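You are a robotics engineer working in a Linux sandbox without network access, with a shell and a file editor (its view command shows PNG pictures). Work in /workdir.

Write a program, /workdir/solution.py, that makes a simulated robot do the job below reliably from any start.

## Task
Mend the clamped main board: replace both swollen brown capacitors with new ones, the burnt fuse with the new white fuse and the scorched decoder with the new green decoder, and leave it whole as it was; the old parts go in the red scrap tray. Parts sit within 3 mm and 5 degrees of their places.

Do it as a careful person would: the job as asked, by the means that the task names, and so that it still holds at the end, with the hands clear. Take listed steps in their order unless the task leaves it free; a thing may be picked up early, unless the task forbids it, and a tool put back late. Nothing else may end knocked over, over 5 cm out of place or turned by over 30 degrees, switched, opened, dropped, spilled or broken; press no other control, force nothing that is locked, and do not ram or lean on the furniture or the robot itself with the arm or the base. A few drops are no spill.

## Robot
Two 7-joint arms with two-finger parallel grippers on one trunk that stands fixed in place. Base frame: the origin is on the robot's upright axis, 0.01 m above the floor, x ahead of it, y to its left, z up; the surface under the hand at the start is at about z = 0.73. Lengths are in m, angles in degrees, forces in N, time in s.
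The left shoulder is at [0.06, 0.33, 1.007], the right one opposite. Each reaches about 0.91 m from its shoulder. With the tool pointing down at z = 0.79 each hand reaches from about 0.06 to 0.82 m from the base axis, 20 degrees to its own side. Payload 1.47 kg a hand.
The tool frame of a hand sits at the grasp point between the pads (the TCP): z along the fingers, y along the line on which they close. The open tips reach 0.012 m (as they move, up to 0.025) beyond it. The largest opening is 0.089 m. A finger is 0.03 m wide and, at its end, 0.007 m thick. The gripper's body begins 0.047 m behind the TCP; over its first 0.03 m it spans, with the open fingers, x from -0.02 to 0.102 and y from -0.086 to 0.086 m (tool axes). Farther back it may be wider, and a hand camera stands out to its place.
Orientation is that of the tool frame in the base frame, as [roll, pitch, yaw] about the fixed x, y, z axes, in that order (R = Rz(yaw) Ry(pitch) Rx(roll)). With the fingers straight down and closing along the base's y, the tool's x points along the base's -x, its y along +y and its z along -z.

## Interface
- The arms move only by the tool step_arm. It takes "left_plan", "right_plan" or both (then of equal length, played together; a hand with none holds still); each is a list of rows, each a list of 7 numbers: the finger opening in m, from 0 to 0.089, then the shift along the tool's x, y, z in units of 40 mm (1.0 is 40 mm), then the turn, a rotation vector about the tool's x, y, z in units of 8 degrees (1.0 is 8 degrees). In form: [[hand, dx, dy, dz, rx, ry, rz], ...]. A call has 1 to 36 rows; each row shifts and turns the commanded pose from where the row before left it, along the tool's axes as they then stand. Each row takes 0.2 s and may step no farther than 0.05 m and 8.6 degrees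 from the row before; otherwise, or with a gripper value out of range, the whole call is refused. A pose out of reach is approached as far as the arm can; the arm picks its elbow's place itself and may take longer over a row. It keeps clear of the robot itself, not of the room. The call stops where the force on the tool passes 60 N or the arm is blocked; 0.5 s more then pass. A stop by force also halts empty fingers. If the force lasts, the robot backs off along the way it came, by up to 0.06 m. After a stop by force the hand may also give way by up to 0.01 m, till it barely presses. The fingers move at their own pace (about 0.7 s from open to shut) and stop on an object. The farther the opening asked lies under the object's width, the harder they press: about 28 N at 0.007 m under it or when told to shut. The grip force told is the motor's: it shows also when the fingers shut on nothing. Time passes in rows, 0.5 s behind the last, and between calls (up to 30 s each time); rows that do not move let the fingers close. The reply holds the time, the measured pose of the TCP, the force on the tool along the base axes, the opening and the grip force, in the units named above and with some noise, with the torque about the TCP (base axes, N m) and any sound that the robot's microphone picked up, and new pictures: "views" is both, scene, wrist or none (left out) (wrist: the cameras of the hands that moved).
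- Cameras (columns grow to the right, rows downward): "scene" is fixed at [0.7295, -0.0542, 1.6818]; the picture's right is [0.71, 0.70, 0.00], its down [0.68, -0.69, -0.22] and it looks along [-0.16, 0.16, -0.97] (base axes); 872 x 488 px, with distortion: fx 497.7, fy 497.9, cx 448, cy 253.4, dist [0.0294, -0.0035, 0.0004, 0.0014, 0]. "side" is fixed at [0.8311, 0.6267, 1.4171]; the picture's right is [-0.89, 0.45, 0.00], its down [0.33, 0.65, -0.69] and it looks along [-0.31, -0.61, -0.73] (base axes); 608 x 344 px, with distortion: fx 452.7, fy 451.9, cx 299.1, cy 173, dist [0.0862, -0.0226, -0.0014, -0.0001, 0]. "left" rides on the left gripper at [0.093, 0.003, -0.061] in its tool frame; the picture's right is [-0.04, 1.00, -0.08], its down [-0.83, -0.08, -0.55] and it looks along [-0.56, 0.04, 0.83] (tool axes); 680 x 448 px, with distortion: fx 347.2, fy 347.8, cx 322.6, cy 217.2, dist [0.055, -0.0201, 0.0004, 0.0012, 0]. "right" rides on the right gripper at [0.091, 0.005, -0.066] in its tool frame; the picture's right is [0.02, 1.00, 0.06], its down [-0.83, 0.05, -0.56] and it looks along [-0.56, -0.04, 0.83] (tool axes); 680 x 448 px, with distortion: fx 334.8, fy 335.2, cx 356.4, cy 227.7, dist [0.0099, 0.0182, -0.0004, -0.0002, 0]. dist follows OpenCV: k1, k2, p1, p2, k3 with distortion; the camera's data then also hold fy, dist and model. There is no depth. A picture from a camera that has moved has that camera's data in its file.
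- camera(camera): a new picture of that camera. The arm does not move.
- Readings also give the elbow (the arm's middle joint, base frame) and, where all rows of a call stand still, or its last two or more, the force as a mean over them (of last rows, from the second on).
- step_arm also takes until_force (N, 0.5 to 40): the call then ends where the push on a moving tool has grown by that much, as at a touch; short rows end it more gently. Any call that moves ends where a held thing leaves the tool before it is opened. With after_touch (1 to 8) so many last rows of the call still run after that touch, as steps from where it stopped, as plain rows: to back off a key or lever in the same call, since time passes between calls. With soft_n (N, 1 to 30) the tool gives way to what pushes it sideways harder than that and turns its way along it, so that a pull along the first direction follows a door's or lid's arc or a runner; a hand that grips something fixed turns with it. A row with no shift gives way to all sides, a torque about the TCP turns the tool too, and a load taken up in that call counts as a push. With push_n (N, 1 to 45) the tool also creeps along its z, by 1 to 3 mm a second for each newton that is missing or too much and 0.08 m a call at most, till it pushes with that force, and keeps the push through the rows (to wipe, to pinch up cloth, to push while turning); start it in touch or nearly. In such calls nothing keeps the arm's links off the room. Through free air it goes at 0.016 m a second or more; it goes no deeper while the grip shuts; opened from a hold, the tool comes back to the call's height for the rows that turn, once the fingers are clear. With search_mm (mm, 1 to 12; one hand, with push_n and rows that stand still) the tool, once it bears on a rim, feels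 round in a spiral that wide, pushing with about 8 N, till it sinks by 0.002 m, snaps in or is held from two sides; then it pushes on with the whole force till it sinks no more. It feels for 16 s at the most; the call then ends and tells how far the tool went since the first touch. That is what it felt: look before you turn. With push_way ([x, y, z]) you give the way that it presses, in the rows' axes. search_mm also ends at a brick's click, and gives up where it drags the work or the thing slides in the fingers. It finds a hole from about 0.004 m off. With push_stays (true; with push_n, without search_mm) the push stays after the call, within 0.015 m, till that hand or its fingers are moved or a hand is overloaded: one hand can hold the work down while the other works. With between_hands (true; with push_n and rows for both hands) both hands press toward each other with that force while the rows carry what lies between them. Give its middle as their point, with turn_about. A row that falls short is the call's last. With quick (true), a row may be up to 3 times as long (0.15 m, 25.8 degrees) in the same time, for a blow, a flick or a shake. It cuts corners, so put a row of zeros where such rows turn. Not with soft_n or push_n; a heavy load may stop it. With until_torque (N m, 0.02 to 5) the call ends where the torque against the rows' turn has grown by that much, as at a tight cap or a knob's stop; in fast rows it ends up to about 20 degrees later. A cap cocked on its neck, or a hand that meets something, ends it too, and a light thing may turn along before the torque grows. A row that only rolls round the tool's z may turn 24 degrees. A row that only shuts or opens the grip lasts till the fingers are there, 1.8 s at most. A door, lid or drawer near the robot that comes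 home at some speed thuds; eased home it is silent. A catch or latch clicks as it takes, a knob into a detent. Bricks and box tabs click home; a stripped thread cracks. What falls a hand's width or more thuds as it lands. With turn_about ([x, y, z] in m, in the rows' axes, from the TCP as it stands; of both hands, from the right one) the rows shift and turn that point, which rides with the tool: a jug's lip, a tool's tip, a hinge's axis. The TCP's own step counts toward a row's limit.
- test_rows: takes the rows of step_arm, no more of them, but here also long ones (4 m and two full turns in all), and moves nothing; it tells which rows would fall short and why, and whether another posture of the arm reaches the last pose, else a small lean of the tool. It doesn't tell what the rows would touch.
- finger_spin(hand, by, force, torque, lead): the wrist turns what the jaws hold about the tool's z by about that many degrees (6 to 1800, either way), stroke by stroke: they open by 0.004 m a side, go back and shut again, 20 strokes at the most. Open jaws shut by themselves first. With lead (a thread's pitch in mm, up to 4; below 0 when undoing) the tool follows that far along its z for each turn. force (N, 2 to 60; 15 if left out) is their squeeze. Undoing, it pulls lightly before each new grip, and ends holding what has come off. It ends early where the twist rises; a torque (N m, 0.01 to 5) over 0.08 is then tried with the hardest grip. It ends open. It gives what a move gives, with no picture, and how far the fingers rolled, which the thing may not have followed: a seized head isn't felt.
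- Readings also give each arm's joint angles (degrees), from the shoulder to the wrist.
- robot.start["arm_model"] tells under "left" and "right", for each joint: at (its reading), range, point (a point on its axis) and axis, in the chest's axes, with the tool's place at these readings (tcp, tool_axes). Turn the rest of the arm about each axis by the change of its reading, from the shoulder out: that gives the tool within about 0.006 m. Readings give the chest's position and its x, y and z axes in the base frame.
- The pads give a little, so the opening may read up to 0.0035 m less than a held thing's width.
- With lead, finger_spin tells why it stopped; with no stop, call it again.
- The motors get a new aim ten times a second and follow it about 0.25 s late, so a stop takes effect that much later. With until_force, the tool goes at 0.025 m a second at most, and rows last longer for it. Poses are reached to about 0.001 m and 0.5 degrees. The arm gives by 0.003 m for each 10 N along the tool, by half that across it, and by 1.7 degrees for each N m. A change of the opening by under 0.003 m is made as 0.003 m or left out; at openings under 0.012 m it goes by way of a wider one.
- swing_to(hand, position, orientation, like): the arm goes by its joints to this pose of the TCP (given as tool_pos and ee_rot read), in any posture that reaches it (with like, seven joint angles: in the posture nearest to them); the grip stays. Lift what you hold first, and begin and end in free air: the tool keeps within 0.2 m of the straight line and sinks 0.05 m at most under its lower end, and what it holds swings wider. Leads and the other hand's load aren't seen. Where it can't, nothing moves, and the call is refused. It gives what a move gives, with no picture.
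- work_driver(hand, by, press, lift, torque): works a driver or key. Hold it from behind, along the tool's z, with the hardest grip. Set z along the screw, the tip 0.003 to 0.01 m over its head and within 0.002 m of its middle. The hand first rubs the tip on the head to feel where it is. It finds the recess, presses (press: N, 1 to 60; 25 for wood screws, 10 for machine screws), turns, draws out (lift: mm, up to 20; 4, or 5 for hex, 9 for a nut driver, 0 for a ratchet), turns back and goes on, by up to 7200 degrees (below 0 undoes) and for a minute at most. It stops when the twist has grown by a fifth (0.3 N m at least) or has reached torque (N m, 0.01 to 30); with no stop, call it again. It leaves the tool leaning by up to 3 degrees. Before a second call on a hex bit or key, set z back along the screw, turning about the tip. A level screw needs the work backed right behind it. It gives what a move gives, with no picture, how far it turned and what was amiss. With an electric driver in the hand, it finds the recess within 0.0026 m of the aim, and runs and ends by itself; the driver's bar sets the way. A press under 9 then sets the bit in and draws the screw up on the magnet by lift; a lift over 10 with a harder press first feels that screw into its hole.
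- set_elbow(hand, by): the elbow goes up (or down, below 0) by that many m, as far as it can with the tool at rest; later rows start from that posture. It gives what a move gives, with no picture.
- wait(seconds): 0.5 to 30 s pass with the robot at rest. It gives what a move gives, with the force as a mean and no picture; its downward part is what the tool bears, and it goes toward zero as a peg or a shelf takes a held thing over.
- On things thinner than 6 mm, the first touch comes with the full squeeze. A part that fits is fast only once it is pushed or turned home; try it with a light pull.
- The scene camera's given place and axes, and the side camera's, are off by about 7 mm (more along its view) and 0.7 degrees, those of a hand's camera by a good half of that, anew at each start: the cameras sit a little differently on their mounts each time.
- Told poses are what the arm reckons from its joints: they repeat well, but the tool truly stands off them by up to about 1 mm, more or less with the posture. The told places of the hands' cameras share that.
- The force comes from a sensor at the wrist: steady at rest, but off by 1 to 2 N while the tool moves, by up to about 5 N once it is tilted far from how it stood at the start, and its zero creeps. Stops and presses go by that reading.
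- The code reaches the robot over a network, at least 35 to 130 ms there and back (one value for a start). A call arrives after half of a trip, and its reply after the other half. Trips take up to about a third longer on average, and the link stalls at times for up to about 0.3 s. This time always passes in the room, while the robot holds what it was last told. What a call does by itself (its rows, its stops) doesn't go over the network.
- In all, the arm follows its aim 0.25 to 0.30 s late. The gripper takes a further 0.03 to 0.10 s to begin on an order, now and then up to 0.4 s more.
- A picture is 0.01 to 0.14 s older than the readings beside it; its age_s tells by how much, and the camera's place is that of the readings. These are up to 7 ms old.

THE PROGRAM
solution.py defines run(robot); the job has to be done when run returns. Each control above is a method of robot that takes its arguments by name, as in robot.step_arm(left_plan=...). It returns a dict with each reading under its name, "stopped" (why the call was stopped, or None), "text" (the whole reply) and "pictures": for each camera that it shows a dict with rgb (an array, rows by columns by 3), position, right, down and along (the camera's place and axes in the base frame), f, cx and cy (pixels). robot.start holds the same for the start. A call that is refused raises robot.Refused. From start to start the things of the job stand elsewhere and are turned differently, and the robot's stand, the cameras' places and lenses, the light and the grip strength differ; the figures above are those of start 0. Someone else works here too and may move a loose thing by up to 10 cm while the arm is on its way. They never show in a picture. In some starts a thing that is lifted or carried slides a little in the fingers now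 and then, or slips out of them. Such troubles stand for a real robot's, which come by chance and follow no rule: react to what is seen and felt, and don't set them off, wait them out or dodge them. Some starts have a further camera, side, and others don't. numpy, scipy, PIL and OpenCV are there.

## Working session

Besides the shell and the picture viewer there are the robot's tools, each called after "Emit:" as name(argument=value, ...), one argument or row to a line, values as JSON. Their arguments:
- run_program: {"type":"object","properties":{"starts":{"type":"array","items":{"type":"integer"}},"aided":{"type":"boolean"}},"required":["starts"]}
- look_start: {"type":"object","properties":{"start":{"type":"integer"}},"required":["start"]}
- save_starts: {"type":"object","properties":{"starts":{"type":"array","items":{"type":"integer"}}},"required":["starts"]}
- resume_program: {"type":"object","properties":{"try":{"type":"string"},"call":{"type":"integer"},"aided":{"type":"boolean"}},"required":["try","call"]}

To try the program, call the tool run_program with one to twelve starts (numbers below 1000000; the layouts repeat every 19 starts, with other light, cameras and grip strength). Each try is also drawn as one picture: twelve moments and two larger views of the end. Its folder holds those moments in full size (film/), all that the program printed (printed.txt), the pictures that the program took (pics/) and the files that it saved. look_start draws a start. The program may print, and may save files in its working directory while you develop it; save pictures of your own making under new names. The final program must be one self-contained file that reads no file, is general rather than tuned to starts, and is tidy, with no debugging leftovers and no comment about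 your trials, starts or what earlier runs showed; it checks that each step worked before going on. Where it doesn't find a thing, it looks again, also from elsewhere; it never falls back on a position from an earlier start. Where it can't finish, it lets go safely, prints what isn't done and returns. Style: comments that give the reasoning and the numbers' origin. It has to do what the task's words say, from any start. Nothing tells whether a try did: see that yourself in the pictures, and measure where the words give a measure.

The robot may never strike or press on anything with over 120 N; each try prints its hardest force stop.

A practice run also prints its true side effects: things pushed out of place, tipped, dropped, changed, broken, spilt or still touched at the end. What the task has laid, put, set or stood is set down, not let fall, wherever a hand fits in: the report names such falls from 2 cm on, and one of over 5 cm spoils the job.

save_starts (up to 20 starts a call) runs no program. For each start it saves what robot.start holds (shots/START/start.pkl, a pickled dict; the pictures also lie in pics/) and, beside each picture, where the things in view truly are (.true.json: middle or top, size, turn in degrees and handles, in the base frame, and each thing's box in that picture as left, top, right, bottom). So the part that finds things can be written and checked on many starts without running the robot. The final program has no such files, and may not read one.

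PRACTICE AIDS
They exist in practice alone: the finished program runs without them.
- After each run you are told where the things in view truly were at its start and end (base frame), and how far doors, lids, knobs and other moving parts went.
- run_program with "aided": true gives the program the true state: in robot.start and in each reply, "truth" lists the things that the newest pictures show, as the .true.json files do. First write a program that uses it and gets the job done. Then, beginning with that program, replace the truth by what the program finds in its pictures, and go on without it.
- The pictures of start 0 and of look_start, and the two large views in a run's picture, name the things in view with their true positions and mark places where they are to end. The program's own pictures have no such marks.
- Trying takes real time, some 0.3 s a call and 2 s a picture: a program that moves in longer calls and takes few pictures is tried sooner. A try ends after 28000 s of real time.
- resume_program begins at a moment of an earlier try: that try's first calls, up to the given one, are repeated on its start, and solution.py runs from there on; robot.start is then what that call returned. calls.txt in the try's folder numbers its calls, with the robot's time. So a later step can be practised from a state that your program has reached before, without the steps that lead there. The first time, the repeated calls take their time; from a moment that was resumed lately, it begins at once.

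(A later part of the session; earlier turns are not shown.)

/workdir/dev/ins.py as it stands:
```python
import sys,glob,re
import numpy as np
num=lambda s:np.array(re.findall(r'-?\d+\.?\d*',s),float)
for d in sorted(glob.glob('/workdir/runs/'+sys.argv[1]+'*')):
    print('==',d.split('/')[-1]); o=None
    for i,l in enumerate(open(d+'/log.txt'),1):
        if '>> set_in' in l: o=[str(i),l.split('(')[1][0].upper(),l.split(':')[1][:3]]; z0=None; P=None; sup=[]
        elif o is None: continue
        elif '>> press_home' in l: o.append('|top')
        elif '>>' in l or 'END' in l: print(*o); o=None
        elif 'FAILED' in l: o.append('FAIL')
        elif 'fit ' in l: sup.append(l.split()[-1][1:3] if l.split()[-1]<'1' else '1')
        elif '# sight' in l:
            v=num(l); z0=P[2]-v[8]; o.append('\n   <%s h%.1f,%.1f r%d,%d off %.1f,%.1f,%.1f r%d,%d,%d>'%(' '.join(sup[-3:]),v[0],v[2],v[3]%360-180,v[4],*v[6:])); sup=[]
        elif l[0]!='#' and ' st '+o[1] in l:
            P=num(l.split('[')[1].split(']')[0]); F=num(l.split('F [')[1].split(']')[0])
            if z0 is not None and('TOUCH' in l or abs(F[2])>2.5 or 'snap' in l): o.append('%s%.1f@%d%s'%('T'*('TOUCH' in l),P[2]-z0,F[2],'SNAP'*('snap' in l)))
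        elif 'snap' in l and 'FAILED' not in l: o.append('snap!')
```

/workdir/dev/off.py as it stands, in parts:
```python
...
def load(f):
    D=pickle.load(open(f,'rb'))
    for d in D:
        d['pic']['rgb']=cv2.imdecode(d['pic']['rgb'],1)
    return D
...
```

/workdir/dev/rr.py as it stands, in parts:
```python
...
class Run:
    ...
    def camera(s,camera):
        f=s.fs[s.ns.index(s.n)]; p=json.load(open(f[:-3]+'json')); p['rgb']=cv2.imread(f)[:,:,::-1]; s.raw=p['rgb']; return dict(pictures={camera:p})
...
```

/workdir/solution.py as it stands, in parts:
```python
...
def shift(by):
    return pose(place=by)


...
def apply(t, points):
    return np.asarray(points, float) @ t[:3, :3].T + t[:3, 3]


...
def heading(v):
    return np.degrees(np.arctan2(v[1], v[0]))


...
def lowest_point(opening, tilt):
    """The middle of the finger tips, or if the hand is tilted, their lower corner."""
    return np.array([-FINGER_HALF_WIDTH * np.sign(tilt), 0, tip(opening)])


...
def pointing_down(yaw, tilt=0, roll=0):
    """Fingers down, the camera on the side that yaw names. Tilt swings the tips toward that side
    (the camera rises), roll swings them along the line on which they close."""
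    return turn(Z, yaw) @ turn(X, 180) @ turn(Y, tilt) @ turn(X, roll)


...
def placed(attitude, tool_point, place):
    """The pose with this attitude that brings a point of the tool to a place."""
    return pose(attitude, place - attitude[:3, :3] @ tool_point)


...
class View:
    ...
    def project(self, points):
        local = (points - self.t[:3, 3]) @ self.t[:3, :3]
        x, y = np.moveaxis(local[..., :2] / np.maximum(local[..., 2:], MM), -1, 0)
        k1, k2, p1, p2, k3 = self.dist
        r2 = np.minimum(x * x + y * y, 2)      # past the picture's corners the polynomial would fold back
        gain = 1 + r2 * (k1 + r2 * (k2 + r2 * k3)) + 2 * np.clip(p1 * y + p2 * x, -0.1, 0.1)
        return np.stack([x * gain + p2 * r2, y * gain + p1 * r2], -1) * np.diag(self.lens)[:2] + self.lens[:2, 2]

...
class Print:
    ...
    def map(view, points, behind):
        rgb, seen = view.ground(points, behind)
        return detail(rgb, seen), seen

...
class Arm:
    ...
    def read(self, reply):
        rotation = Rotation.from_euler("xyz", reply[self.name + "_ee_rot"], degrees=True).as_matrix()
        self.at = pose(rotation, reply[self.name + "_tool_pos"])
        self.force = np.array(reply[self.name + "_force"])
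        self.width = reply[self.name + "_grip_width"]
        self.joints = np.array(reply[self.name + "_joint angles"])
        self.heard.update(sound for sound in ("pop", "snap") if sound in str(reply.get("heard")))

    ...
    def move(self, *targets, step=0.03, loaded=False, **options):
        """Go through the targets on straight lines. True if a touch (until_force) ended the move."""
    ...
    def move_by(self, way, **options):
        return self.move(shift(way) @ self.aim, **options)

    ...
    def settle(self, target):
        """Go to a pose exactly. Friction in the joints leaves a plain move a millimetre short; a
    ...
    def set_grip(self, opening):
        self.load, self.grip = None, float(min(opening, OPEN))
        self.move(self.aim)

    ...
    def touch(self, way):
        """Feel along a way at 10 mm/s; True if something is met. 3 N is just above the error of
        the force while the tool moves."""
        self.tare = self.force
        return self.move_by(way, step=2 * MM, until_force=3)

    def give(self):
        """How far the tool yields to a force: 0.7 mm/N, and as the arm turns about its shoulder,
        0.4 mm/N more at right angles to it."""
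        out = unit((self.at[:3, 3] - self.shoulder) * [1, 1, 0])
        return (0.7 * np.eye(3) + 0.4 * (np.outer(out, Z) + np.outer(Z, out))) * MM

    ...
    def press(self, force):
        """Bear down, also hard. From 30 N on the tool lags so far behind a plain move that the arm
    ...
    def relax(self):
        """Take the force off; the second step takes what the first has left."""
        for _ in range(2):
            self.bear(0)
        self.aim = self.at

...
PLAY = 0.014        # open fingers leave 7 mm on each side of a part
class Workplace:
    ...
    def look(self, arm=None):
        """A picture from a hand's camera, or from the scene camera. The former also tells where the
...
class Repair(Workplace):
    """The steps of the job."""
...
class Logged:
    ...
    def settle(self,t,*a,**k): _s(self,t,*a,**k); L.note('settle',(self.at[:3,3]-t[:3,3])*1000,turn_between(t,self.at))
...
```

View /workdir/pics/m.png

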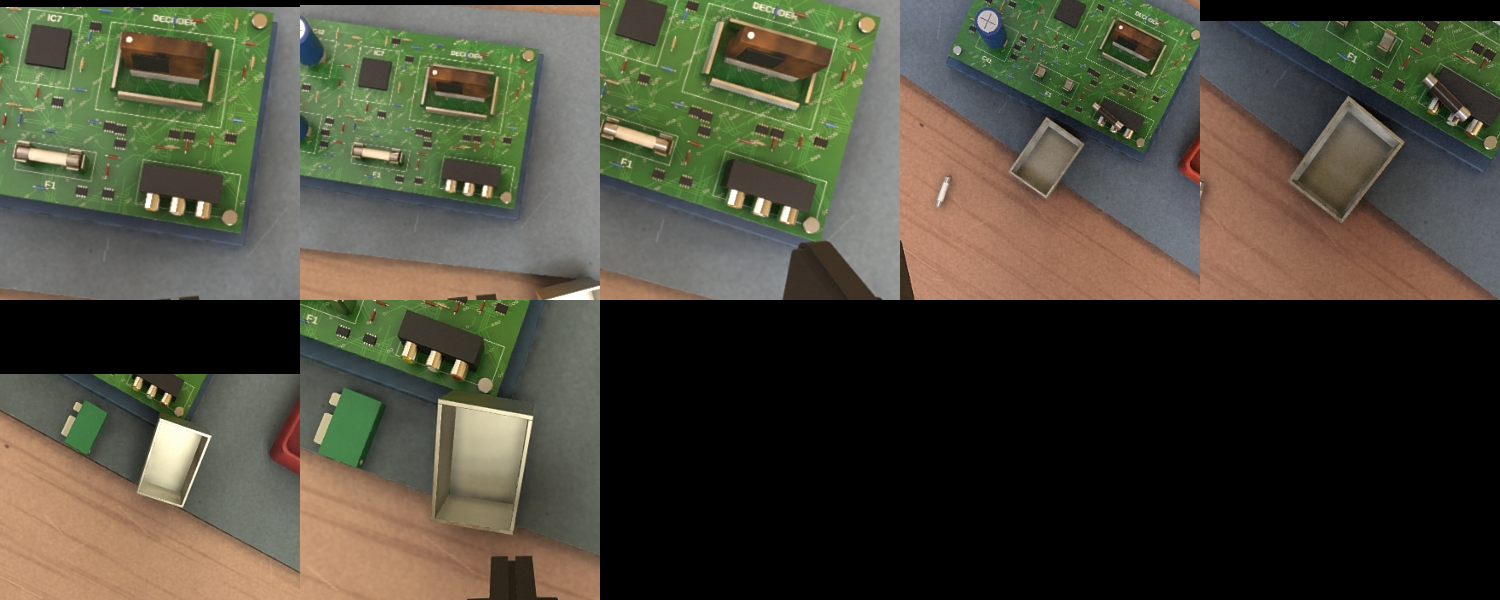

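```bash
cd /workdir; ./ev 021_start5 879 1025 | grep -v "camera"; echo; ./ev 021_start2 796 806; echo;  ./ev 021_start3 1002 1135 | grep -v "camera\|TOUCH"
```

```text
879:DROP fuse T([521.3 169.3 911.4] [174 2 43])
880:511 794.7 st L 4  [488.7 153.1 911.9] F [-0.4 -0.2 -0.4] w 17.9  thud
883:FAILED in set_aside the fuse has slipped away
886:>> fit_(seat:fuse)
891:spot_fallen -> () 0.8s
895:spot_loose -> ((1.26 decoder T([545.3 103.8 754.3] [90 0 50])) (2.78 new fuse T([538.3 180.8 753.3] [0 0 30]))) 2.3s
899:spot_loose -> ((1.49 decoder T([544.3 99.8 754.3] [90 0 60])) (2.91 new fuse T([536.3 178.8 753.3] [0 0 30])) (0.491 new fuse T([523.3 109.8 753.3
903:fit examine [0 -0.1 0 0 -0 -0.1] 0.98
904:examine -> T([537.4 179.2 753.3] [-0 -0 31]) 1.2s
906:>> pick_up (fuse T([537.4 179.2 753.3] [-0 -0 31]) left Grip(T([537.4 179.2 775.6] [180 -0 31]) 5.7 c0) 0.014)
912:fit pick_up [-0.6 -0.4 -0 0 -0 -0.2] 0.81
915:531 827.5 st L 6 until_=3 [537.3 178.9 775.6] F [-0.4 -0.3 -0.1] w 19.5 stopped in row 6 (left hand): TOUCH 
920:>> set_aside (left 0.05 .)
927:542 843.3 st L 10 until_=3 [440 49.6 768] F [-0.4 -0.2 -0.4] w 6.1 stopped in row 6 (left hand): TOUCH 
932:put_down -> T([440.5 49.7 745.8] [0 0 11]) 1.3s
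937:spot_loose -> ((1.44 decoder T([545.5 101.7 754.3] [90 0 60])) (3.6 new fuse T([440.5 50.7 745.6] [0 0 10])) (0.602 new fuse T([524.5 110.7 753.3]
941:fit examine [-0.1 0 -0 0 -0 0.4] 0.90
942:examine -> T([440.9 50.3 745.6] [0 -0 11]) 1.5s
944:>> pick_up (fuse T([440.9 50.3 745.6] [0 -0 11]) right Grip(T([440.9 50.3 767.9] [180 -0 11]) 5.7 c0) 0.014)
951:fit pick_up [-0.1 0 -0.3 0 -0 0.1] 0.80
954:560 869.1 st R 6 until_=3 [441.1 50.3 768.8] F [-1.1 -0.3 0.6] w 19.2 stopped in row 6 (right hand): TOUCH 
959:>> set_aside (right -0.05 .)
966:571 884.1 st R 10 until_=3 [430.7 -49.5 768.7] F [-0.9 -0.4 0.3] w 6.1 stopped in row 7 (right hand): TOUCH 
971:put_down -> T([431.1 -50.6 745.2] [-0 -0 11]) 1.2s
976:spot_loose -> ((3.77 fuse T([431.1 -50.6 745.6] [0 0 10])) (0.437 new fuse T([411.1 -57.6 745.6] [0 0 30]))) 0.9s
980:fit examine [0.1 0 -0 0 -0 0.2] 0.81
981:examine -> T([431.2 -50.7 745.6] [0 -9 11]) 1.4s
983:>> pick_up (fuse T([431.2 -50.7 745.6] [0 -9 11]) left Grip(T([437.6 -49.5 771.4] [180 -19 11]) 5.7 c0.2) 0.014)
990:fit pick_up [-1 0.2 0.2 0 -0 -0.1] 0.82
996:592 918.9 st L 6 until_=3 [437.2 -49.7 771.5] F [-0.3 0 -0.6] w 19.5 stopped in row 6 (left hand): TOUCH 
1001:>> set_aside (left 0.05 .)
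1008:603 935.6 st L 10 until_=3 [446.6 51 771.6] F [-0.5 -0.1 0] w 5.8 stopped in row 7 (left hand): TOUCH 
1013:put_down -> T([439.8 49.7 745.7] [0 -9 11]) 1.5s
1018:spot_loose -> ((1.44 decoder T([544.8 100.7 754.3] [90 0 60])) (3.71 new fuse T([439.8 49.7 745.6] [0 0 10])) (0.601 new fuse T([524.8 110.7 753.
1022:fit examine [-0.1 0 0 0 -0 0.5] 0.96
1023:examine -> T([440.3 49.7 745.6] [0 -0 11]) 1.5s
1024:FAILED in fit_the new fuse cannot be gripped where it lies

796:DROP fuse T([631.7 222.8 845.7] [-175 -7 -14])
800:FAILED in set_in the fuse has slipped away
804:>> fit_(seat:fuse)
805:FAILED in examine a place could not be viewed

1002:DROP fuse T([550.8 78.2 864.5] [180 -38 83])
1006:FAILED in set_in the fuse has slipped away
1010:>> fit_(seat:fuse)
1015:spot_fallen -> (T([557.5 94.3 754.4] [0 0 80]) T([553.9 72.7 779.4] [0 0 80]) T([497.5 199.9 754.4] [0 0 80])) 0.8s
1019:spot_loose -> ((0.83 fuse T([496.5 -32.7 754.4] [0 0 140])) (0.595 new fuse T([556.5 92.3 754.4] [0 0 90]))) 0.9s
1041:fit examine [0 0 0 0 0 0] 0.00
1042:examine -> T([555.1 82 777.5] [-155 74 -65]) 2.4s
1044:>> pick_up (fuse T([555.1 82 777.5] [-155 74 -65]) left Grip(T([541.6 88.1 801.4] [166 3 -1]) 5.9 c-6.8) 0.014)
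1050:fit pick_up [-0.1 0.7 -0.1 -0 -0 -0.4] 0.12
1059:FAILED in pick_up the fingers met something beside the fuse
1064:>> fit_(seat:fuse)
1068:spot_loose -> ((1.3 decoder T([505.1 -48 755.4] [90 0 0])) (0.461 new fuse T([556.1 92 754.4] [0 0 90]))) 0.9s
1090:fit examine [-1.5 1.6 -0 -0 -0 -1.3] 0.12
1091:examine -> T([555.4 81 773.9] [-133 80 -42]) 2.4s
1092:FAILED in fit_the new fuse cannot be gripped where it lies
1096:>> fit_(seat:fuse)
1099:spot_loose -> ((1.21 decoder T([506.4 -47 755.4] [90 0 0]))) 0.8s
1104:fit examine [-0.6 -0.6 0 -0 0 -0.4] 0.77
1105:examine -> T([548.3 77.4 779.4] [0 -0 -141]) 1.1s
1107:>> pick_up (fuse T([548.3 77.4 779.4] [0 -0 -141]) right Grip(T([556.2 92 803] [165 -10 42]) 5.9 c0.9) 0.014)
1113:fit pick_up [0.4 0.6 -0.5 0 -0 0.1] 0.71
1121:>> set_aside (right -0.05 .)
1134:put_down -> T([420.3 -30 748.5] [0 0 -141]) 0.2s
```

```bash
cd /workdir; ./ev 021_start3 440 472 | grep -v "camera"; echo; W=170 ./ev 021_start3 472 678 | grep -v "camera\|spot_loose\|fit ex"; echo; ./ev 021_start2 103 197 | grep -v "camera\|TOUCH";  echo; ./ev 021_start2 1047 1110 | grep -v "camera\|TOUCH"
```

```text
442:spot_loose -> ((0.621 capacitor T([327.7 8.7 754.2] [-120 90 0])) (1.37 new decoder T([506.9 -45.9 755.4] [90 0 0])) (2.9 new fuse T([499.9 207.5 
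446:spot_loose -> ((0.971 capacitor T([326.7 10.7 754.2] [-100 90 0]))) 0.7s
456:fit examine [3.6 0.1 0 -0 0 4.1] 0.42
457:examine -> T([329.4 9.2 758.1] [179 1 -143]) 2.4s
459:>> pick_up (capacitor T([329.4 9.2 758.1] [179 1 -143]) left Grip(T([325.8 13.3 782.7] [-179 21 -52]) 21.5 c-7.2) 0.014)
464:fit pick_up [-1 -0.7 0.1 -0 -0 0.1] 0.08
471:FAILED in pick_up the left hand missed the capacitor

476:>> fit_(seat:capacitor)
503:examine -> T([245.1 3.8 758.3] [179 1 -145]) 2.9s
505:>> pick_up (capacitor T([245.1 3.8 758.3] [179 1 -145]) left Grip(T([241.7 8 782.9] [-179 21 -55]) 21.5 c-7.2) 0.014)
510:fit pick_up [-0.2 0.2 -0.2 -0 0 -0.4] 1.00
517:>> set_aside (left 0.05 .)
524:348 546.8 st L 10 until_=3 [398.3 28 771.1] F [-0.3 0 1.9] w 21.1 stopped in row 6 (left hand): TOUCH 
529:put_down -> T([421.6 38.8 769.9] [-105 1 -65]) 0.2s
539:examine -> T([408.3 29.8 754.2] [-90 40 -65]) 2.4s
541:>> pick_up (capacitor T([408.3 29.8 754.2] [-90 40 -65]) right Grip(T([390.8 21.6 771.8] [-180 -0 -155]) 21.5 c0.8) 0.014)
547:fit pick_up [0.5 -0.1 -0.2 -0 0 0.4] 1.00
554:>> hand_over (right seat:capacitor)
560:measure_offered T([-19.4 0 16.2] [90 -30 -89])
566:measure_offered T([-19.1 0 15.9] [89 -34 -88])
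575:hand_over -> left 1.1s
576:>> set_in (left seat:capacitor)
595:sight held T([0.3 0.1 27.5] [-180 1 60]) off T([0.7 0.1 13.1] [0 -1 0])
598:396 627.8 st L 7 until_=3 [568.8 47.8 832.2] F [-0.2 0.3 1] w 21.1 stopped in row 5 (left hand): TOUCH 
615:sight held T([0.5 0 25.5] [-173 4 59]) off T([-1.1 -2.7 5.3] [7 -3 1])
623:sight held T([0.6 0 25.4] [-173 4 59]) off T([-0.4 -1.7 17.3] [7 -4 1])
629:416 655.2 st L 7 until_=3 [571.9 46.4 829.7] F [-0.2 0.9 0] w 21.1 stopped in row 4 (left hand): TOUCH 
646:sight held T([0.7 0 25.1] [-173 4 58]) off T([0.3 0.4 5] [-1 0 1])
654:sight held T([0.8 0 24.8] [-173 4 58]) off T([1.7 2.1 18.8] [-1 0 1])
658:434 676.5 st L 7 until_=3 [571.3 47.1 829.4] F [-0.4 0.3 0.7] w 21.1 stopped in row 5 (left hand): TOUCH 
675:sight held T([0.7 0 24.7] [-173 5 58]) off T([0 -0 3.3] [-0 -1 0])
677:FAILED in set_in the capacitor did not go in

103:DROP swollen capacitor T([688.1 -21.2 887.5] [177 -21 49])
107:FAILED in scrap the swollen capacitor has slipped away
110:>> remove (seat:capacitor)
115:spot_fallen -> (T([715.9 81.6 755.6] [-90 90 0]) T([713.5 81.6 779.5] [-80 90 0]) T([729.1 -278.4 755.6] [-90 90 0])) 0.8s
128:fit examine [-1.3 -1.8 0 -0 -0 -0.9] 0.46
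129:examine -> T([708.8 80.3 757.4] [92 -70 -180]) 0.7s
131:>> pick_up (swollen capacitor T([708.8 80.3 757.4] [92 -70 -180]) left Grip(T([722.2 84.2 782.1] [179 -10 27]) 34.6 c4.7) 0.005)
137:fit pick_up [0.1 -0.3 0 0 -0 0.2] 0.37
146:FAILED in pick_up the left hand missed the swollen capacitor
151:>> remove (seat:capacitor)
181:fit examine [-0.7 -0.6 0 -0 0 4.2] 0.53
182:examine -> T([703.2 78.6 779.5] [90 -70 104]) 1.4s
184:>> pick_up (swollen capacitor T([703.2 78.6 779.5] [90 -70 104]) right Grip(T([695.9 76.7 800.9] [180 -40 14]) 20.5 c1) 0.014)
190:fit pick_up [-0.6 -0.1 0.1 -0 0 -1.7] 0.55
196:FAILED in pick_up the fingers met something beside the swollen capacitor

1047:DROP decoder T([472.1 32.7 858.5] [178 -2 -79])
1048:655 1055.4 st L 4  [442.4 9.9 858.1] F [0.1 -0.4 -0.5] w 49.6  thud
1051:FAILED in hand_over the decoder has slipped away
1054:>> fit_(seat:decoder)
1059:spot_fallen -> (T([562.3 152.5 741.5] [90 0 0]) T([484.3 30.1 741.5] [90 0 100]) T([459.1 22.9 741.5] [90 0 110])) 0.8s
1064:spot_loose -> ((1.23 decoder T([482.3 22.5 741.5] [90 0 90])) (1.92 new fuse T([619.3 226.5 748.2] [0 0 170]))) 0.9s
1065:examine -> None 1.1s
1068:spot_loose -> ((1.53 decoder T([474.3 28.1 741.5] [90 0 10])) (0.51 new fuse T([528.3 -58.9 740.5] [0 0 70])) (0.425 new fuse T([583.3 71.1 748.2
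1072:fit examine [0.1 -0 -0 -0 -0 1.2] 1.00
1073:examine -> T([473.7 29.2 741.5] [90 0 -165]) 1.0s
1075:>> pick_up (decoder T([473.7 29.2 741.5] [90 0 -165]) left Grip(T([477.5 14.7 762.6] [-180 -0 -75]) 37.2 c1.5) 0.014)
1081:fit pick_up [0 0 -0 0 0 0] 0.03
1087:FAILED in pick_up the left hand missed the decoder
1092:>> fit_(seat:decoder)
1097:spot_loose -> ((1.51 decoder T([519.7 -14.8 741.5] [90 0 20]))) 0.8s
1101:fit examine [-0 -0 -0 0 0 -0] 1.00
1102:examine -> T([519.7 -14.3 741.5] [90 0 -163]) 1.1s
1104:>> pick_up (decoder T([519.7 -14.3 741.5] [90 0 -163]) left Grip(T([524.1 -28.6 762.6] [-180 0 -73]) 37.2 c1.5) 0.014)
1110:fit pick_up [-0.3 0.2 0.3 -0 -0 0] 1.00
```

```bash
cd /workdir; W=110 ./lg 021_start3 596 675 a | grep -v "fit \|camera\|register"; python dev/ins.py 021 | cut -c1-200
```

```text
596:395 626.3 st L 12 [569 47.8 835.6] F [-0.2 0.1 0.1] w 21.1 
597:# settle [0.1 0.1 -0.3] [0.1 0.2 0.2]
598:396 627.8 st L 7 until_=3 [568.8 47.8 832.2] F [-0.2 0.3 1] w 21.1 TOUCH 
599:397 628.6 st L 1 [568.6 47.9 832.2] F [1.6 -0.8 1.7] w 21.1 
600:398 631.9 st L 13 [568.3 48 832] F [1.2 -0.6 2.7] w 21.1 
601:399 632.7 st L 1 [568.4 47.9 831.8] F [1.1 -0.6 4.7] w 21.1 
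602:400 633.6 st L 1 [568.2 47.9 831.3] F [1.2 -0.6 7.4] w 21.1 
603:401 634.4 st L 1 [568 48.5 830.5] F [0.5 -0.3 11.3] w 21.1 
604:402 635.2 st L 1 [567.7 48.6 830.2] F [0.9 -0.6 16.3] w 21.1 
605:403 636 st L 1 [567.1 48.5 829.7] F [0.2 -0.3 20] w 21.1 
606:404 636.9 st L 1 [565 49.5 826.5] F [-1.7 0.7 22] w 21.1 
607:405 637.7 st L 1 [565.9 49.2 826.8] F [-3.5 1.2 6.8] w 21.1 
608:406 638.5 st L 1 [566 49.1 828.7] F [-1.9 1.1 3.8] w 21.1 
615:# sight held T([0.5 0 25.5] [-173 4 59]) off T([-1.1 -2.7 5.3] [7 -3 1])
616:409 640.8 st L 4 [566.8 48.3 840.5] F [0 0.2 -0.5] w 21.1 
623:# sight held T([0.6 0 25.4] [-173 4 59]) off T([-0.4 -1.7 17.3] [7 -4 1])
624:412 644.8 st L 12 [572.9 46.1 832.8] F [-0.1 0.3 -0.3] w 21.1 
625:413 647.8 st L 12 [572.4 46.3 833.2] F [-0.1 0.4 0] w 21.1 
626:414 650.8 st L 12 [572.4 46 833.5] F [0 0.3 -0.4] w 21.1 
627:415 653.8 st L 12 [572.1 46.3 833.5] F [0 0.2 -0.2] w 21.1 
628:# settle [0.6 -0.2 -0.2] [0.2 0.1 -0.1]
629:416 655.2 st L 7 until_=3 [571.9 46.4 829.7] F [-0.2 0.9 0] w 21.1 TOUCH 
630:417 656 st L 1 [571.7 46.5 829.4] F [0.8 0 2.5] w 21.1 
631:418 659.2 st L 13 [571.6 46.6 829.4] F [2.1 -1.4 1.8] w 21.1 
632:419 660 st L 1 [571.3 46.5 829] F [0.8 -0.6 4.4] w 21.1 
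633:420 660.8 st L 1 [571.2 46.6 828.5] F [1.3 -1 7.2] w 21.1 
634:421 661.6 st L 1 [571.4 46.5 828] F [1.8 -0.2 11.4] w 21.1 
635:422 662.5 st L 1 [571.6 46.7 827.7] F [1.6 0.2 15.4] w 21.1 
636:423 663.3 st L 1 [571.4 46.9 827.5] F [1.3 -1.4 19.4] w 21.1 
637:424 664.1 st L 1 [571.2 47.1 826.9] F [1 0.1 23.3] w 21.1 
638:425 664.9 st L 1 [572.2 46.6 826.9] F [-3 1.3 6.9] w 21.1 
639:426 665.7 st L 1 [572.3 46.5 828] F [-2.3 1 2.8] w 21.1 
646:# sight held T([0.7 0 25.1] [-173 4 58]) off T([0.3 0.4 5] [-1 0 1])
647:429 668.1 st L 4 [573.9 45.1 841.4] F [0 0.2 -0.1] w 21.1 
654:# sight held T([0.8 0 24.8] [-173 4 58]) off T([1.7 2.1 18.8] [-1 0 1])
655:432 672 st L 12 [573.2 45.3 832.9] F [-0.1 0.5 -0.1] w 21.1 
656:433 675 st L 12 [571.3 47.1 833.6] F [-0.1 0 -0.2] w 21.1 
657:# settle [0.2 0.4 0.5] [-0.1 0.3 0.2]
658:434 676.5 st L 7 until_=3 [571.3 47.1 829.4] F [-0.4 0.3 0.7] w 21.1 TOUCH 
659:435 677.3 st L 1 [571.1 47.2 829.2] F [0 0 2.8] w 21.1 
660:436 680.5 st L 13 [571.1 47.2 829.1] F [2 -1.1 1.8] w 21.1 
661:437 681.3 st L 1 [571.1 47 828.7] F [1.1 -0.6 4.8] w 21.1 
662:438 682.1 st L 1 [571 47.1 828.2] F [1.5 -0.9 6.8] w 21.1 
663:439 683 st L 1 [570.6 47.3 827.5] F [0.8 -0.6 11.8] w 21.1 
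664:440 683.8 st L 1 [570.5 47.4 827.2] F [1 0.2 15.8] w 21.1 
665:441 684.6 st L 1 [570.2 47.6 827.1] F [1.2 -0.9 18.8] w 21.1 
666:442 685.4 st L 1 [570.3 47.7 826.8] F [0 -0.3 23.9] w 21.1 
667:443 686.2 st L 1 [571.1 47.2 825.9] F [-1.5 1 5.1] w 21.1 
668:444 687 st L 1 [571.3 47 825.9] F [-2.2 1.6 0.2] w 21.1 
675:# sight held T([0.7 0 24.7] [-173 5 58]) off T([0 0 3.3] [0 -1 0])
== 021_start1
325 L cap FAIL
457 R cap 
   <.3 .2 1 h-0.5,26.7 r0,0 off 0.5,-1.1,13.3 r1,0,0> T6.0@-1 5.6@2 5.1@4 4.7@5 4.3@10 3.1@14 2.4@18 -0.6@18SNAP -0.6@8
565 R cap 
   <.7 .9 .9 h-0.6,26.7 r-1,0 off 0.5,-0.3,13.1 r-1,-1,1> T6.0@0 5.5@4 4.7@6 4.2@11 4.2@15 3.9@18 2.2@21 2.2@5 
   <.8 .8 .9 h-0.5,26.4 r1,0 off -0.0,-0.5,3.2 r2,1,0> 
   <.7 .8 .9 h-0.4,26.6 r1,-1 off -2.2,0.4,16.6 r2,1,0> T6.8@0 5.9@4 5.3@6 4.8@10 4.6@14 4.3@18 2.6@21 2.7@6 
   <.8 .8 .9 h-0.3,26.5 r2,-1 off -0.1,-0.3,2.8 r1,0,0> |top T16.4@0 16.8@5 16.7@11 16.4@15 16.3@22 12.9@29SNAP 13.0@10 13.1@3
845 L fus 
   <.7 .5 .4 h-14.4,22.4 r0,37 off 0.0,-0.5,15.7 r0,3,180> T2.3@-1 2.2@3 1.8@5 -0.6@7SNAP
== 021_start2
522 L cap 
   <.3 1 .9 h0.5,25.2 r0,1 off -0.5,-0.4,13.6 r0,-1,0> T6.9@0 4.2@3 3.1@4 0.9@6SNAP 0.9@3
629 L cap 
   <.7 .9 1 h0.5,26.1 r-1,0 off -0.0,-0.4,13.8 r-1,0,0> T3.6@-1 3.5@2 3.3@4 2.4@5 -0.2@6SNAP -0.1@2
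793 L fus FAIL
1142 R dec 
   <1 .7 1 h-0.8,23.3 r-1,0 off 1.3,-0.2,15.0 r-1,1,1> T3.4@1 0.1@1SNAP
1196 R cov 
   <.6 .7 .9 h-0.5,18.4 r0,0 off -0.5,-0.1,15.9 r0,0,0> T0.8@1 0.8@2 0.6@3 0.6@5 -0.4@7SNAP -0.4@2 -0.4@2
== 021_start3
382 L cap 
   <1 .7 .9 h-0.7,26.0 r1,0 off -0.3,-0.3,14.2 r1,0,0> T6.3@0 5.7@2 5.6@3 4.8@6 4.4@10 3.1@14 2.5@18 -1.1@19 -1.3@6SNAP
576 L cap 
   <.8 .9 .9 h0.3,27.5 r0,1 off 0.7,0.1,13.1 r0,-1,0> T6.6@1 6.4@2 6.2@4 5.7@7 4.9@11 4.6@16 4.1@20 0.9@22 1.2@6 3.1@3 
   <.7 .9 1 h0.5,25.5 r7,4 off -1.1,-2.7,5.3 r7,-3,1> 
   <.8 1 .9 h0.6,25.4 r7,4 off -0.4,-1.7,17.3 r7,-4,1> T6.5@0 5.8@4 5.3@7 4.8@11 4.5@15 4.3@19 3.7@23 3.7@6 4.8@2 
   <.7 1 .9 h0.7,25.1 r7,4 off 0.3,0.4,5.0 r-1,0,1> 
   <.6 1 1 h0.8,24.8 r7,4 off 1.7,2.1,18.8 r-1,0,1> T6.8@0 6.6@2 6.1@4 5.6@6 4.9@11 4.6@15 4.5@18 4.2@23 3.3@5 
   <.6 .9 .9 h0.7,24.7 r7,5 off 0.0,-0.0,3.3 r0,-1,0> FAIL
743 L cap 
   <.8 1 1 h-0.8,26.2 r1,-1 off -0.3,-0.3,14.4 r1,0,0> T6.7@1 6.4@3 6.3@3 5.6@6 5.0@12 4.7@15 4.4@19 2.0@21 1.6@5 
   <.9 .9 .9 h-0.5,24.2 r5,3 off -1.1,-1.6,3.9 r4,-3,2> 
   <.8 1 .9 h-0.6,24.2 r5,3 off 0.2,-0.0,17.0 r4,-4,2> T6.6@0 5.8@3 5.2@7 4.7@11 4.6@14 4.3@18 3.1@23 3.4@5 4.1@2 
   <.6 .9 1 h-0.5,23.3 r4,3 off 0.1,0.4,5.2 r-1,0,0> 
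   <.7 1 1 h-0.5,23.2 r4,3 off -0.4,1.9,17.9 r-1,0,0> T6.9@0 6.5@2 6.3@3 5.8@7 5.3@10 4.7@15 4.4@20 3.0@21 3.2@6 
   <.7 .9 .9 h-0.6,23.1 r5,3 off -0.1,-0.4,3.1 r1,0,0> |top T23.3@0 23.3@6 23.0@11 22.6@19 22.2@24 18.9@35SNAP 19.8@8 20.2@2
999 R fus FAIL
1162 L fus 
   <.6 .4 .4 h-13.1,25.0 r1,-39 off 1.2,0.1,15.6 r0,-1,0> T3.6@-1 3.6@2 3.6@4 3.4@7 2.8@10 2.6@16 0.2@16 -1.7@19SNAP -1.8@5
1985 L dec 
   <1 1 .9 h-0.5,25.1 r0,1 off -0.5,0.1,13.8 r-1,-1,0> T0.5@0SNAP
2038 R cov 
   <1 .8 .9 h0.3,20.7 r0,0 off 0.3,0.5,15.0 r0,0,0> T0.2@0 -0.1@3 -0.1@4 -1.2@5SNAP
== 021_start5
414 L cap 
   <.6 1 1 h-0.8,25.3 r0,0 off -1.0,-1.6,14.5 r-1,1,0> T5.8@0 5.8@3 5.6@4 5.1@6 4.6@10 4.4@14 3.1@18 2.7@20 2.9@9 2.9@3 
   <.3 1 .9 h-0.6,25.6 r-1,0 off -0.2,-0.2,2.7 r-1,0,0> |top T16.1@0 16.2@5 16.2@10 16.1@16 15.9@20 12.7@27SNAP 12.9@13 12.9@4
571 R cap 
   <.7 .9 1 h-2.5,29.4 r-3,2 off 0.9,-2.5,10.6 r-3,-2,-3> T5.1@-1 5.1@5 4.7@8 4.3@11 3.8@14 2.7@18 -0.1@18SNAP -0.2@7
```

```bash
cd /workdir; cat > dev/x2.py <<'E'

def run(robot):
    np.set_printoptions(precision=1,suppress=True)
    for n in('left','right'): robot.start['pictures'][n]=robot.camera(camera=n)['pictures'][n]
    robot.start.setdefault('arm_model',MODEL)
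    J=Repair(robot); arm=J.arms[0]; other=J.arms[1]; arm.tare=np.zeros(3)
    arm.aim=shift(arm.give()@-arm.force)@arm.at; arm.grip=0
    c=apply(arm.at,.0255*Z); k=1.303; ims=[]
    def shot():
        row=[]
        for a in (arm,other):
            v=J.look(a); u=v.project(c-.005*Z); row.append(cv2.getRectSubPix(np.uint8(v.rgb),(150,150),tuple(map(float,u))))
        ims.append(np.vstack(row)); cv2.imwrite('x.png',np.hstack(ims)[:,:,::-1])
    arm.relax(); print(arm.at[:3,3]*1000,arm.force); shot()
    arm.set_grip(arm.width+PLAY); shot(); arm.move_by(.03*Z,step=.012); shot()
    top=placed(pointing_down(heading(arm.aim[:3,0])),lowest_point(0,0),np.array([*c[:2],.7767+k*(.0169+.0114)]))
    arm.set_grip(0); arm.settle(shift(.011*Z)@top); shot()
    print(arm.touch(-.015*Z),(arm.at[2,3]-top[2,3])*1000)
    for f in (8,14,20,26,34,42,50):
        if 'snap' not in J.heard: arm.press(f); print((arm.at[:3,3]-top[:3,3])*1000,arm.force,J.heard or '')
    arm.relax(); arm.move(shift(.03*Z)@top,step=.012); shot()
E
python - <<'E'
import pickle,glob,numpy as np
s=pickle.load(open('runs/021_start3/rec.pkl','rb'))[0]
open('solution.py','w').write(''.join(open(f).read() for f in sorted(glob.glob('src/*.py')))+'\nMODEL=%r\n'%s['arm_model']+open('dev/x2.py').read())
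E
```

```text
(no output)
```

Emit:
resume_program(
  try="021_start3",
  call=402,
)

```text
start 3: the program ran to its end; ended at 663 s after 30 calls; force stops 0; side effects: none; picture: runs/022_start3/film.png
truly, at the start (base frame, m): clamped main board middle [0.6, -0.016, 0.771], turned -88.0 degrees; new blue capacitor middle [0.682, 0.216, 0.763], turned -125.0 degrees; new blue capacitor middle [0.706, 0.153, 0.755], turned 25.0 degrees; new white fuse middle [0.5, 0.207, 0.755], turned 71.0 degrees; new green decoder middle [0.507, -0.041, 0.756], turned 0.0 degrees; tin shield cover middle [0.619, -0.062, 0.795], turned -88.0 degrees; swollen brown capacitor middle [0.57, 0.048, 0.796], turned -88.0 degrees; swollen brown capacitor middle [0.627, 0.05, 0.796], turned -88.0 degrees; burnt fuse middle [0.562, -0.015, 0.786], turned -88.0 degrees; red scrap tray top [0.622, -0.264, 0.756], turned -88.0 degrees; red scrap tray middle [0.622, -0.264, 0.767], turned -88.0 degrees; slate work mat middle [0.59, -0.023, 0.754], turned -88.0 degrees
truly, at the end (base frame, m): clamped main board middle [0.599, -0.015, 0.771], turned -88.0 degrees; new blue capacitor middle [0.586, 0.119, 0.763], turned -88.0 degrees; new blue capacitor middle [0.626, 0.052, 0.797], turned -87.0 degrees; new white fuse middle [0.5, 0.207, 0.755], turned 71.0 degrees; new green decoder middle [0.507, -0.041, 0.756], turned 0.0 degrees; tin shield cover middle [0.619, -0.062, 0.795], turned -88.0 degrees; swollen brown capacitor middle [0.647, -0.273, 0.767], turned -84.0 degrees; swollen brown capacitor middle [0.603, -0.25, 0.767], turned -122.0 degrees; burnt fuse middle [0.562, -0.015, 0.786], turned -88.0 degrees; red scrap tray top [0.622, -0.264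, 0.756], turned -88.0 degrees; slate work mat middle [0.59, -0.023, 0.754], turned -88.0 degrees; red scrap tray middle [0.622, -0.264, 0.767], turned -88.0 degrees
[568.6  47.8 831.4] [-1.9 -0.1  2.4]
False -3.630796995609975
[-3.3  1.8 -9.3] [-0.1  0.   0.1] 
[ -7.3   3.6 -17.5] [0.1 0.2 0.3] 
[-13.    7.  -29.1] [-0.3 -0.4  1.9] 
[-13.5   7.4 -29.3] [ 2.6 -1.4 19.5] 
[-13.8   7.6 -29.5] [ 3.9 -2.7 30.5] 
[-14.2   7.8 -29.7] [ 4.8 -3.7 39.2] 
[-15.6   8.8 -29.9] [-0.6  0.1  0.6]
```

```bash
cd /workdir; sed -i "s/^    print(arm.touch(-.015\*Z),(arm.at\[2,3\]-top\[2,3\])\*1000)/    if not arm.touch(-.015*Z): return/" solution.py dev/x2.py
```

```text
(no output)
```

Emit:
resume_program(
  try="021_start3",
  call=424,
)

```text
start 3: the program ran to its end; ended at 683 s after 19 calls; force stops 0; side effects: the hand isn't clear of mb can1; picture: runs/023_start3/film.png
truly, at the start (base frame, m): clamped main board middle [0.6, -0.016, 0.771], turned -88.0 degrees; new blue capacitor middle [0.682, 0.216, 0.763], turned -125.0 degrees; new blue capacitor middle [0.706, 0.153, 0.755], turned 25.0 degrees; new white fuse middle [0.5, 0.207, 0.755], turned 71.0 degrees; new green decoder middle [0.507, -0.041, 0.756], turned 0.0 degrees; tin shield cover middle [0.619, -0.062, 0.795], turned -88.0 degrees; swollen brown capacitor middle [0.57, 0.048, 0.796], turned -88.0 degrees; swollen brown capacitor middle [0.627, 0.05, 0.796], turned -88.0 degrees; burnt fuse middle [0.562, -0.015, 0.786], turned -88.0 degrees; red scrap tray top [0.622, -0.264, 0.756], turned -88.0 degrees; red scrap tray middle [0.622, -0.264, 0.767], turned -88.0 degrees; slate work mat middle [0.59, -0.023, 0.754], turned -88.0 degrees
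truly, at the end (base frame, m): clamped main board middle [0.599, -0.015, 0.771], turned -88.0 degrees; new blue capacitor middle [0.592, 0.057, 0.788], turned -89.0 degrees; new blue capacitor middle [0.626, 0.052, 0.797], turned -87.0 degrees; new white fuse middle [0.5, 0.207, 0.755], turned 71.0 degrees; new green decoder middle [0.507, -0.041, 0.756], turned 0.0 degrees; tin shield cover middle [0.619, -0.062, 0.795], turned -88.0 degrees; swollen brown capacitor middle [0.647, -0.273, 0.767], turned -84.0 degrees; swollen brown capacitor middle [0.603, -0.25, 0.767], turned -122.0 degrees; burnt fuse middle [0.562, -0.015, 0.786], turned -88.0 degrees; red scrap tray top [0.622, -0.264, 0.756], turned -88.0 degrees; slate work mat middle [0.59, -0.023, 0.754], turned -88.0 degrees; red scrap tray middle [0.622, -0.264, 0.767], turned -88.0 degrees
[572.2  46.4 827.6] [-2.9  1.4  4.2]
```

```bash
cd /workdir; python -c "
import cv2,numpy as np
a,b=[cv2.imread('runs/%s_start3/x.png'%n) for n in('022','023')]
cv2.imwrite('pics/m.png',cv2.resize(np.hstack([a[:,:300],b[:,:450]]),None,fx=2,fy=2,interpolation=cv2.INTER_CUBIC))"
```

```text
(no output)
```

View /workdir/pics/m.png

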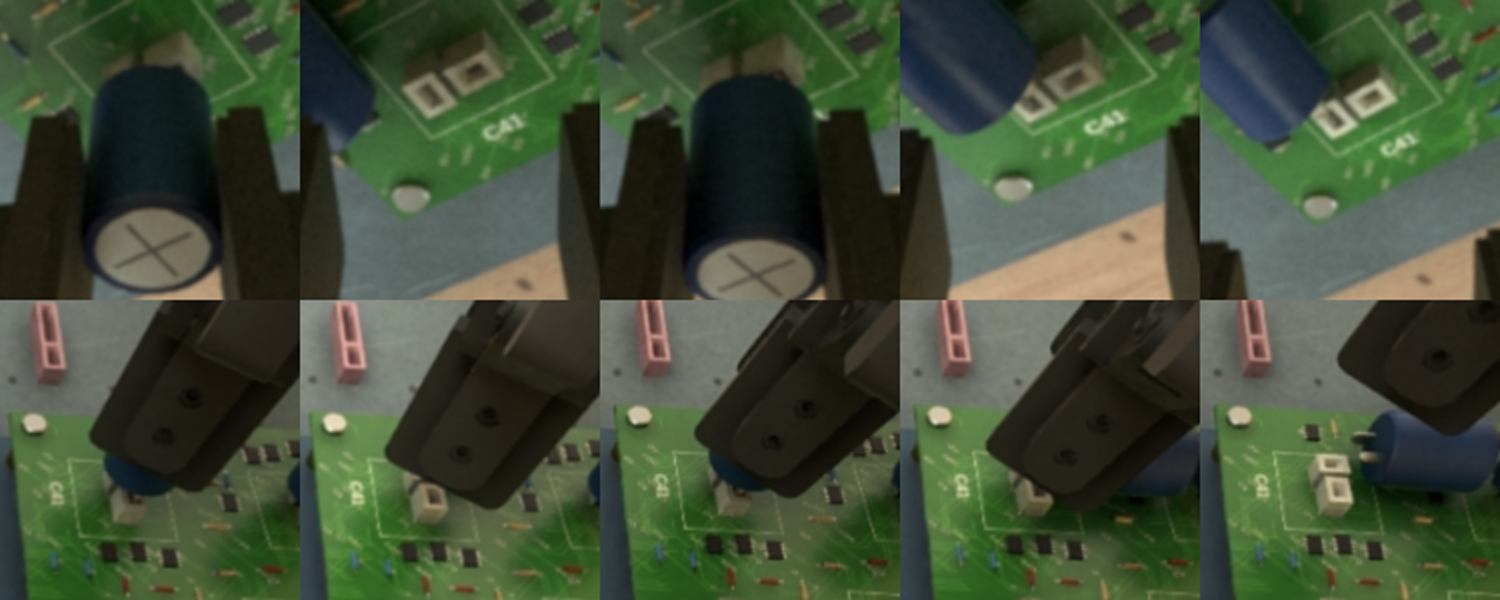

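```bash
cd /workdir; for r in 016 020; do python dev/ins.py $r; done | awk '/^==/{print} /^[0-9]+ [LR] /{c=($3=="cap");n=0} c&&/^ /&&n++<2{print}' | sed 's/<[^h]*h/</' | cut -c1-170; for f in runs/0{16,20,21}*/log.txt; do echo -n "$(echo $f | cut -c10-17) "; grep -B1 " pop" $f | grep -v "pop\|^--" | sed 's/.*F \[[^ ]* [^ ]* \([^]]*\)\].*/\1/' | tr '\n' ' '; echo; done; cat runs/019_start10/printed.txt | cut -c1-200 | head -20
```

```text
== 016_start10
   <-0.8,25.1 r0,-2 off -0.6,-0.8,15.7 r0,2,1> T6.1@0 5.4@2 5.3@3 4.6@6 3.3@8 2.2@13 -0.4@14SNAP -0.7@6
   <-0.7,27.1 r-10,6 off -0.1,0.2,14.1 r-1,-1,-1> T6.6@0 6.3@2 6.0@3 5.3@5 4.7@8 3.7@13 1.2@15 -2.3@18 -2.2@8 -2.2@3 
   <-0.7,27.1 r-10,6 off 3.0,-5.5,-2.0 r0,0,0> 
== 016_start11
   <0.1,25.4 r0,0 off -0.5,-0.4,14.1 r0,0,0> T6.4@0 5.6@2 4.8@6 3.7@9 2.6@13 -0.5@13SNAP -0.7@6
   <0.7,25.3 r0,0 off 0.0,0.0,14.3 r0,0,1> T5.9@0 4.9@4 4.4@6 3.1@10 -0.4@10SNAP
== 016_start12
== 016_start9
== 020_start13
   <-1.1,26.2 r1,0 off -0.3,-0.7,13.7 r0,0,1> T4.9@0 4.9@2 4.7@3 4.3@4 3.2@6 1.0@7 0.0@13SNAP 0.1@4
   <0.5,25.7 r0,0 off -0.3,-0.9,13.7 r1,0,0> T6.9@0 5.9@3 4.7@7 4.7@12 4.2@15 1.7@18 -1.5@19 -1.5@7 
   <1.2,20.4 r6,5 off -1.8,-3.1,4.0 r6,-4,3> |top FAIL
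   <0.5,25.6 r1,0 off 0.3,-0.7,13.7 r1,0,0> T6.6@0 5.6@2 4.5@6 3.1@9 2.4@14 -1.4@13SNAP -1.5@4
== 020_start14
   <-0.1,26.1 r0,0 off -0.5,0.2,13.6 r0,0,0> T6.4@0 5.1@2 4.1@5 2.5@8 -0.7@9SNAP -0.6@3
   <-1.3,26.5 r-1,1 off 0.0,-1.5,13.9 r-1,-1,0> T6.1@1 6.0@3 5.8@5 5.2@6 4.7@12 3.4@14 2.8@18 -0.5@19SNAP -0.8@8
== 020_start15
   <-0.7,26.3 r0,-1 off 0.3,-0.9,14.0 r0,0,1> T5.9@0 5.9@2 5.0@4 4.6@7 4.5@12 4.5@15 4.8@19 4.8@25 4.6@8 
   <-0.8,26.2 r0,-1 off 0.2,0.2,4.7 r-1,0,0> |top FAIL
   <0.6,27.9 r0,0 off 1.0,-0.1,12.7 r0,0,0> T7.1@0 5.6@4 5.1@5 4.1@11 3.1@12 2.4@18 -0.7@17SNAP -0.7@7
   <-2.0,27.6 r-1,-1 off -0.8,-2.3,12.9 r-1,1,0> T7.2@0 6.1@2 5.9@3 4.8@6 3.6@10 2.5@15 -0.1@14SNAP
== 020_start16
   <0.6,26.1 r0,0 off -0.2,0.2,14.1 r0,0,0> T1.8@0 0.6@1SNAP
   <-0.6,26.4 r1,0 off -0.0,-0.5,14.1 r1,0,0> T1.2@-2SNAP
== 020_start17
   <0.2,26.7 r-1,1 off 0.1,-0.4,13.4 r-1,-1,0> T6.7@0 5.4@3 4.7@6 4.4@10 4.0@15 2.6@16 1.8@22 1.8@6 1.8@3 
   <0.0,27.1 r-1,1 off 0.1,0.5,1.8 r0,0,0> |top T15.9@0 15.7@6 15.6@11 15.8@15 15.7@22 12.7@30SNAP 13.1@12 13.1@3
   <-0.2,26.4 r1,1 off -0.2,-0.5,13.9 r0,-1,1> T6.8@0 5.8@4 5.0@6 4.5@10 2.9@13 2.4@17 -0.5@18SNAP -0.9@8 -0.8@3
== 020_start18
   <-1.0,24.5 r0,0 off -0.7,0.1,14.3 r0,0,0> T5.6@0 5.6@3 5.6@4 5.0@7 4.6@10 4.2@13 3.0@19 1.1@20 0.8@9 0.9@2 
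   <-1.1,23.4 r1,1 off -0.4,-0.5,2.2 r1,-1,1> |top T18.7@1 18.9@4 18.7@10 18.6@14 18.4@21 15.6@30SNAP 15.4@12 15.5@5
   <-0.3,24.3 r-9,5 off 0.4,0.3,14.4 r0,-1,0> T6.8@-1 6.1@3 5.6@3 4.4@9 3.9@12 0.7@13SNAP 0.7@6 0.7@3
start10/ 19.0 19.3 18.7 -3.2 -2.6 
start11/ -6.2 -9.0 -4.3 -0.8 0.2 
start12/ -16.8 
start9/l -6.3 -10.0 
start13/ -6.9 -6.9 -5.7 -4.7 -10.3 
start14/ -6.2 -6.9 -12.9 21.4 29.0 
start15/ -10.1 -8.4 -12.5 -12.9 
start16/ -4.2 -1.2 27.2 -7.0 25.6 
start17/ 21.1 21.5 -14.5 -12.8 -19.1 
start18/ 29.5 -9.2 -9.9 -6.1 -4.3 
start1/l 30.1 26.6 -5.3 -8.6 
start2/l -5.0 -4.5 26.3 -5.9 # settle [-0.1 0.4 0.0] [0.3 -0.1 -0.1] 
start3/l 30.0 26.0 22.4 0.2 -3.7 
start5/l -19.5 28.8 -1.4 -1.5 -8.9 
459.4 [0.6394, 0.0651, 0.8449] [179.9, 4.0, 33.5] [33.7, 70.9, 2.7, 24.9, -2.6, 88.3, 1.4]
TEST right hand would fall short: row 2 (row 2: the arm is stretched; short by 0.02 m and 0.0 degrees; no clear posture reaches the last pose from here; it does with the tool turned by [8.0, -13.0, 0.
None ['time: 460.6', 'right hand out of reach, approached as far as the arm can: row 2 (row 2: the arm is stretched; short by 0.02 m and 0.0 degrees)'] [0.6376, 0.0637, 0.8645] [34.0, 71.8, 1.7, 19.9,
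TEST right hand would fall short: row 3, 5 (row 3: the arm is stretched; short by 0.01 m and 0.0 degrees; no clear posture reaches the last pose from here; it does with the tool turned by [8.0, -13.0,
None ['time: 462.0', 'right hand out of reach, approached as far as the arm can: row 3 (row 3: the arm is stretched; short by 0.01 m and 0.0 degrees)'] [0.6363, 0.0622, 0.8845] [33.9, 68.8, 1.4, 22.2,
```

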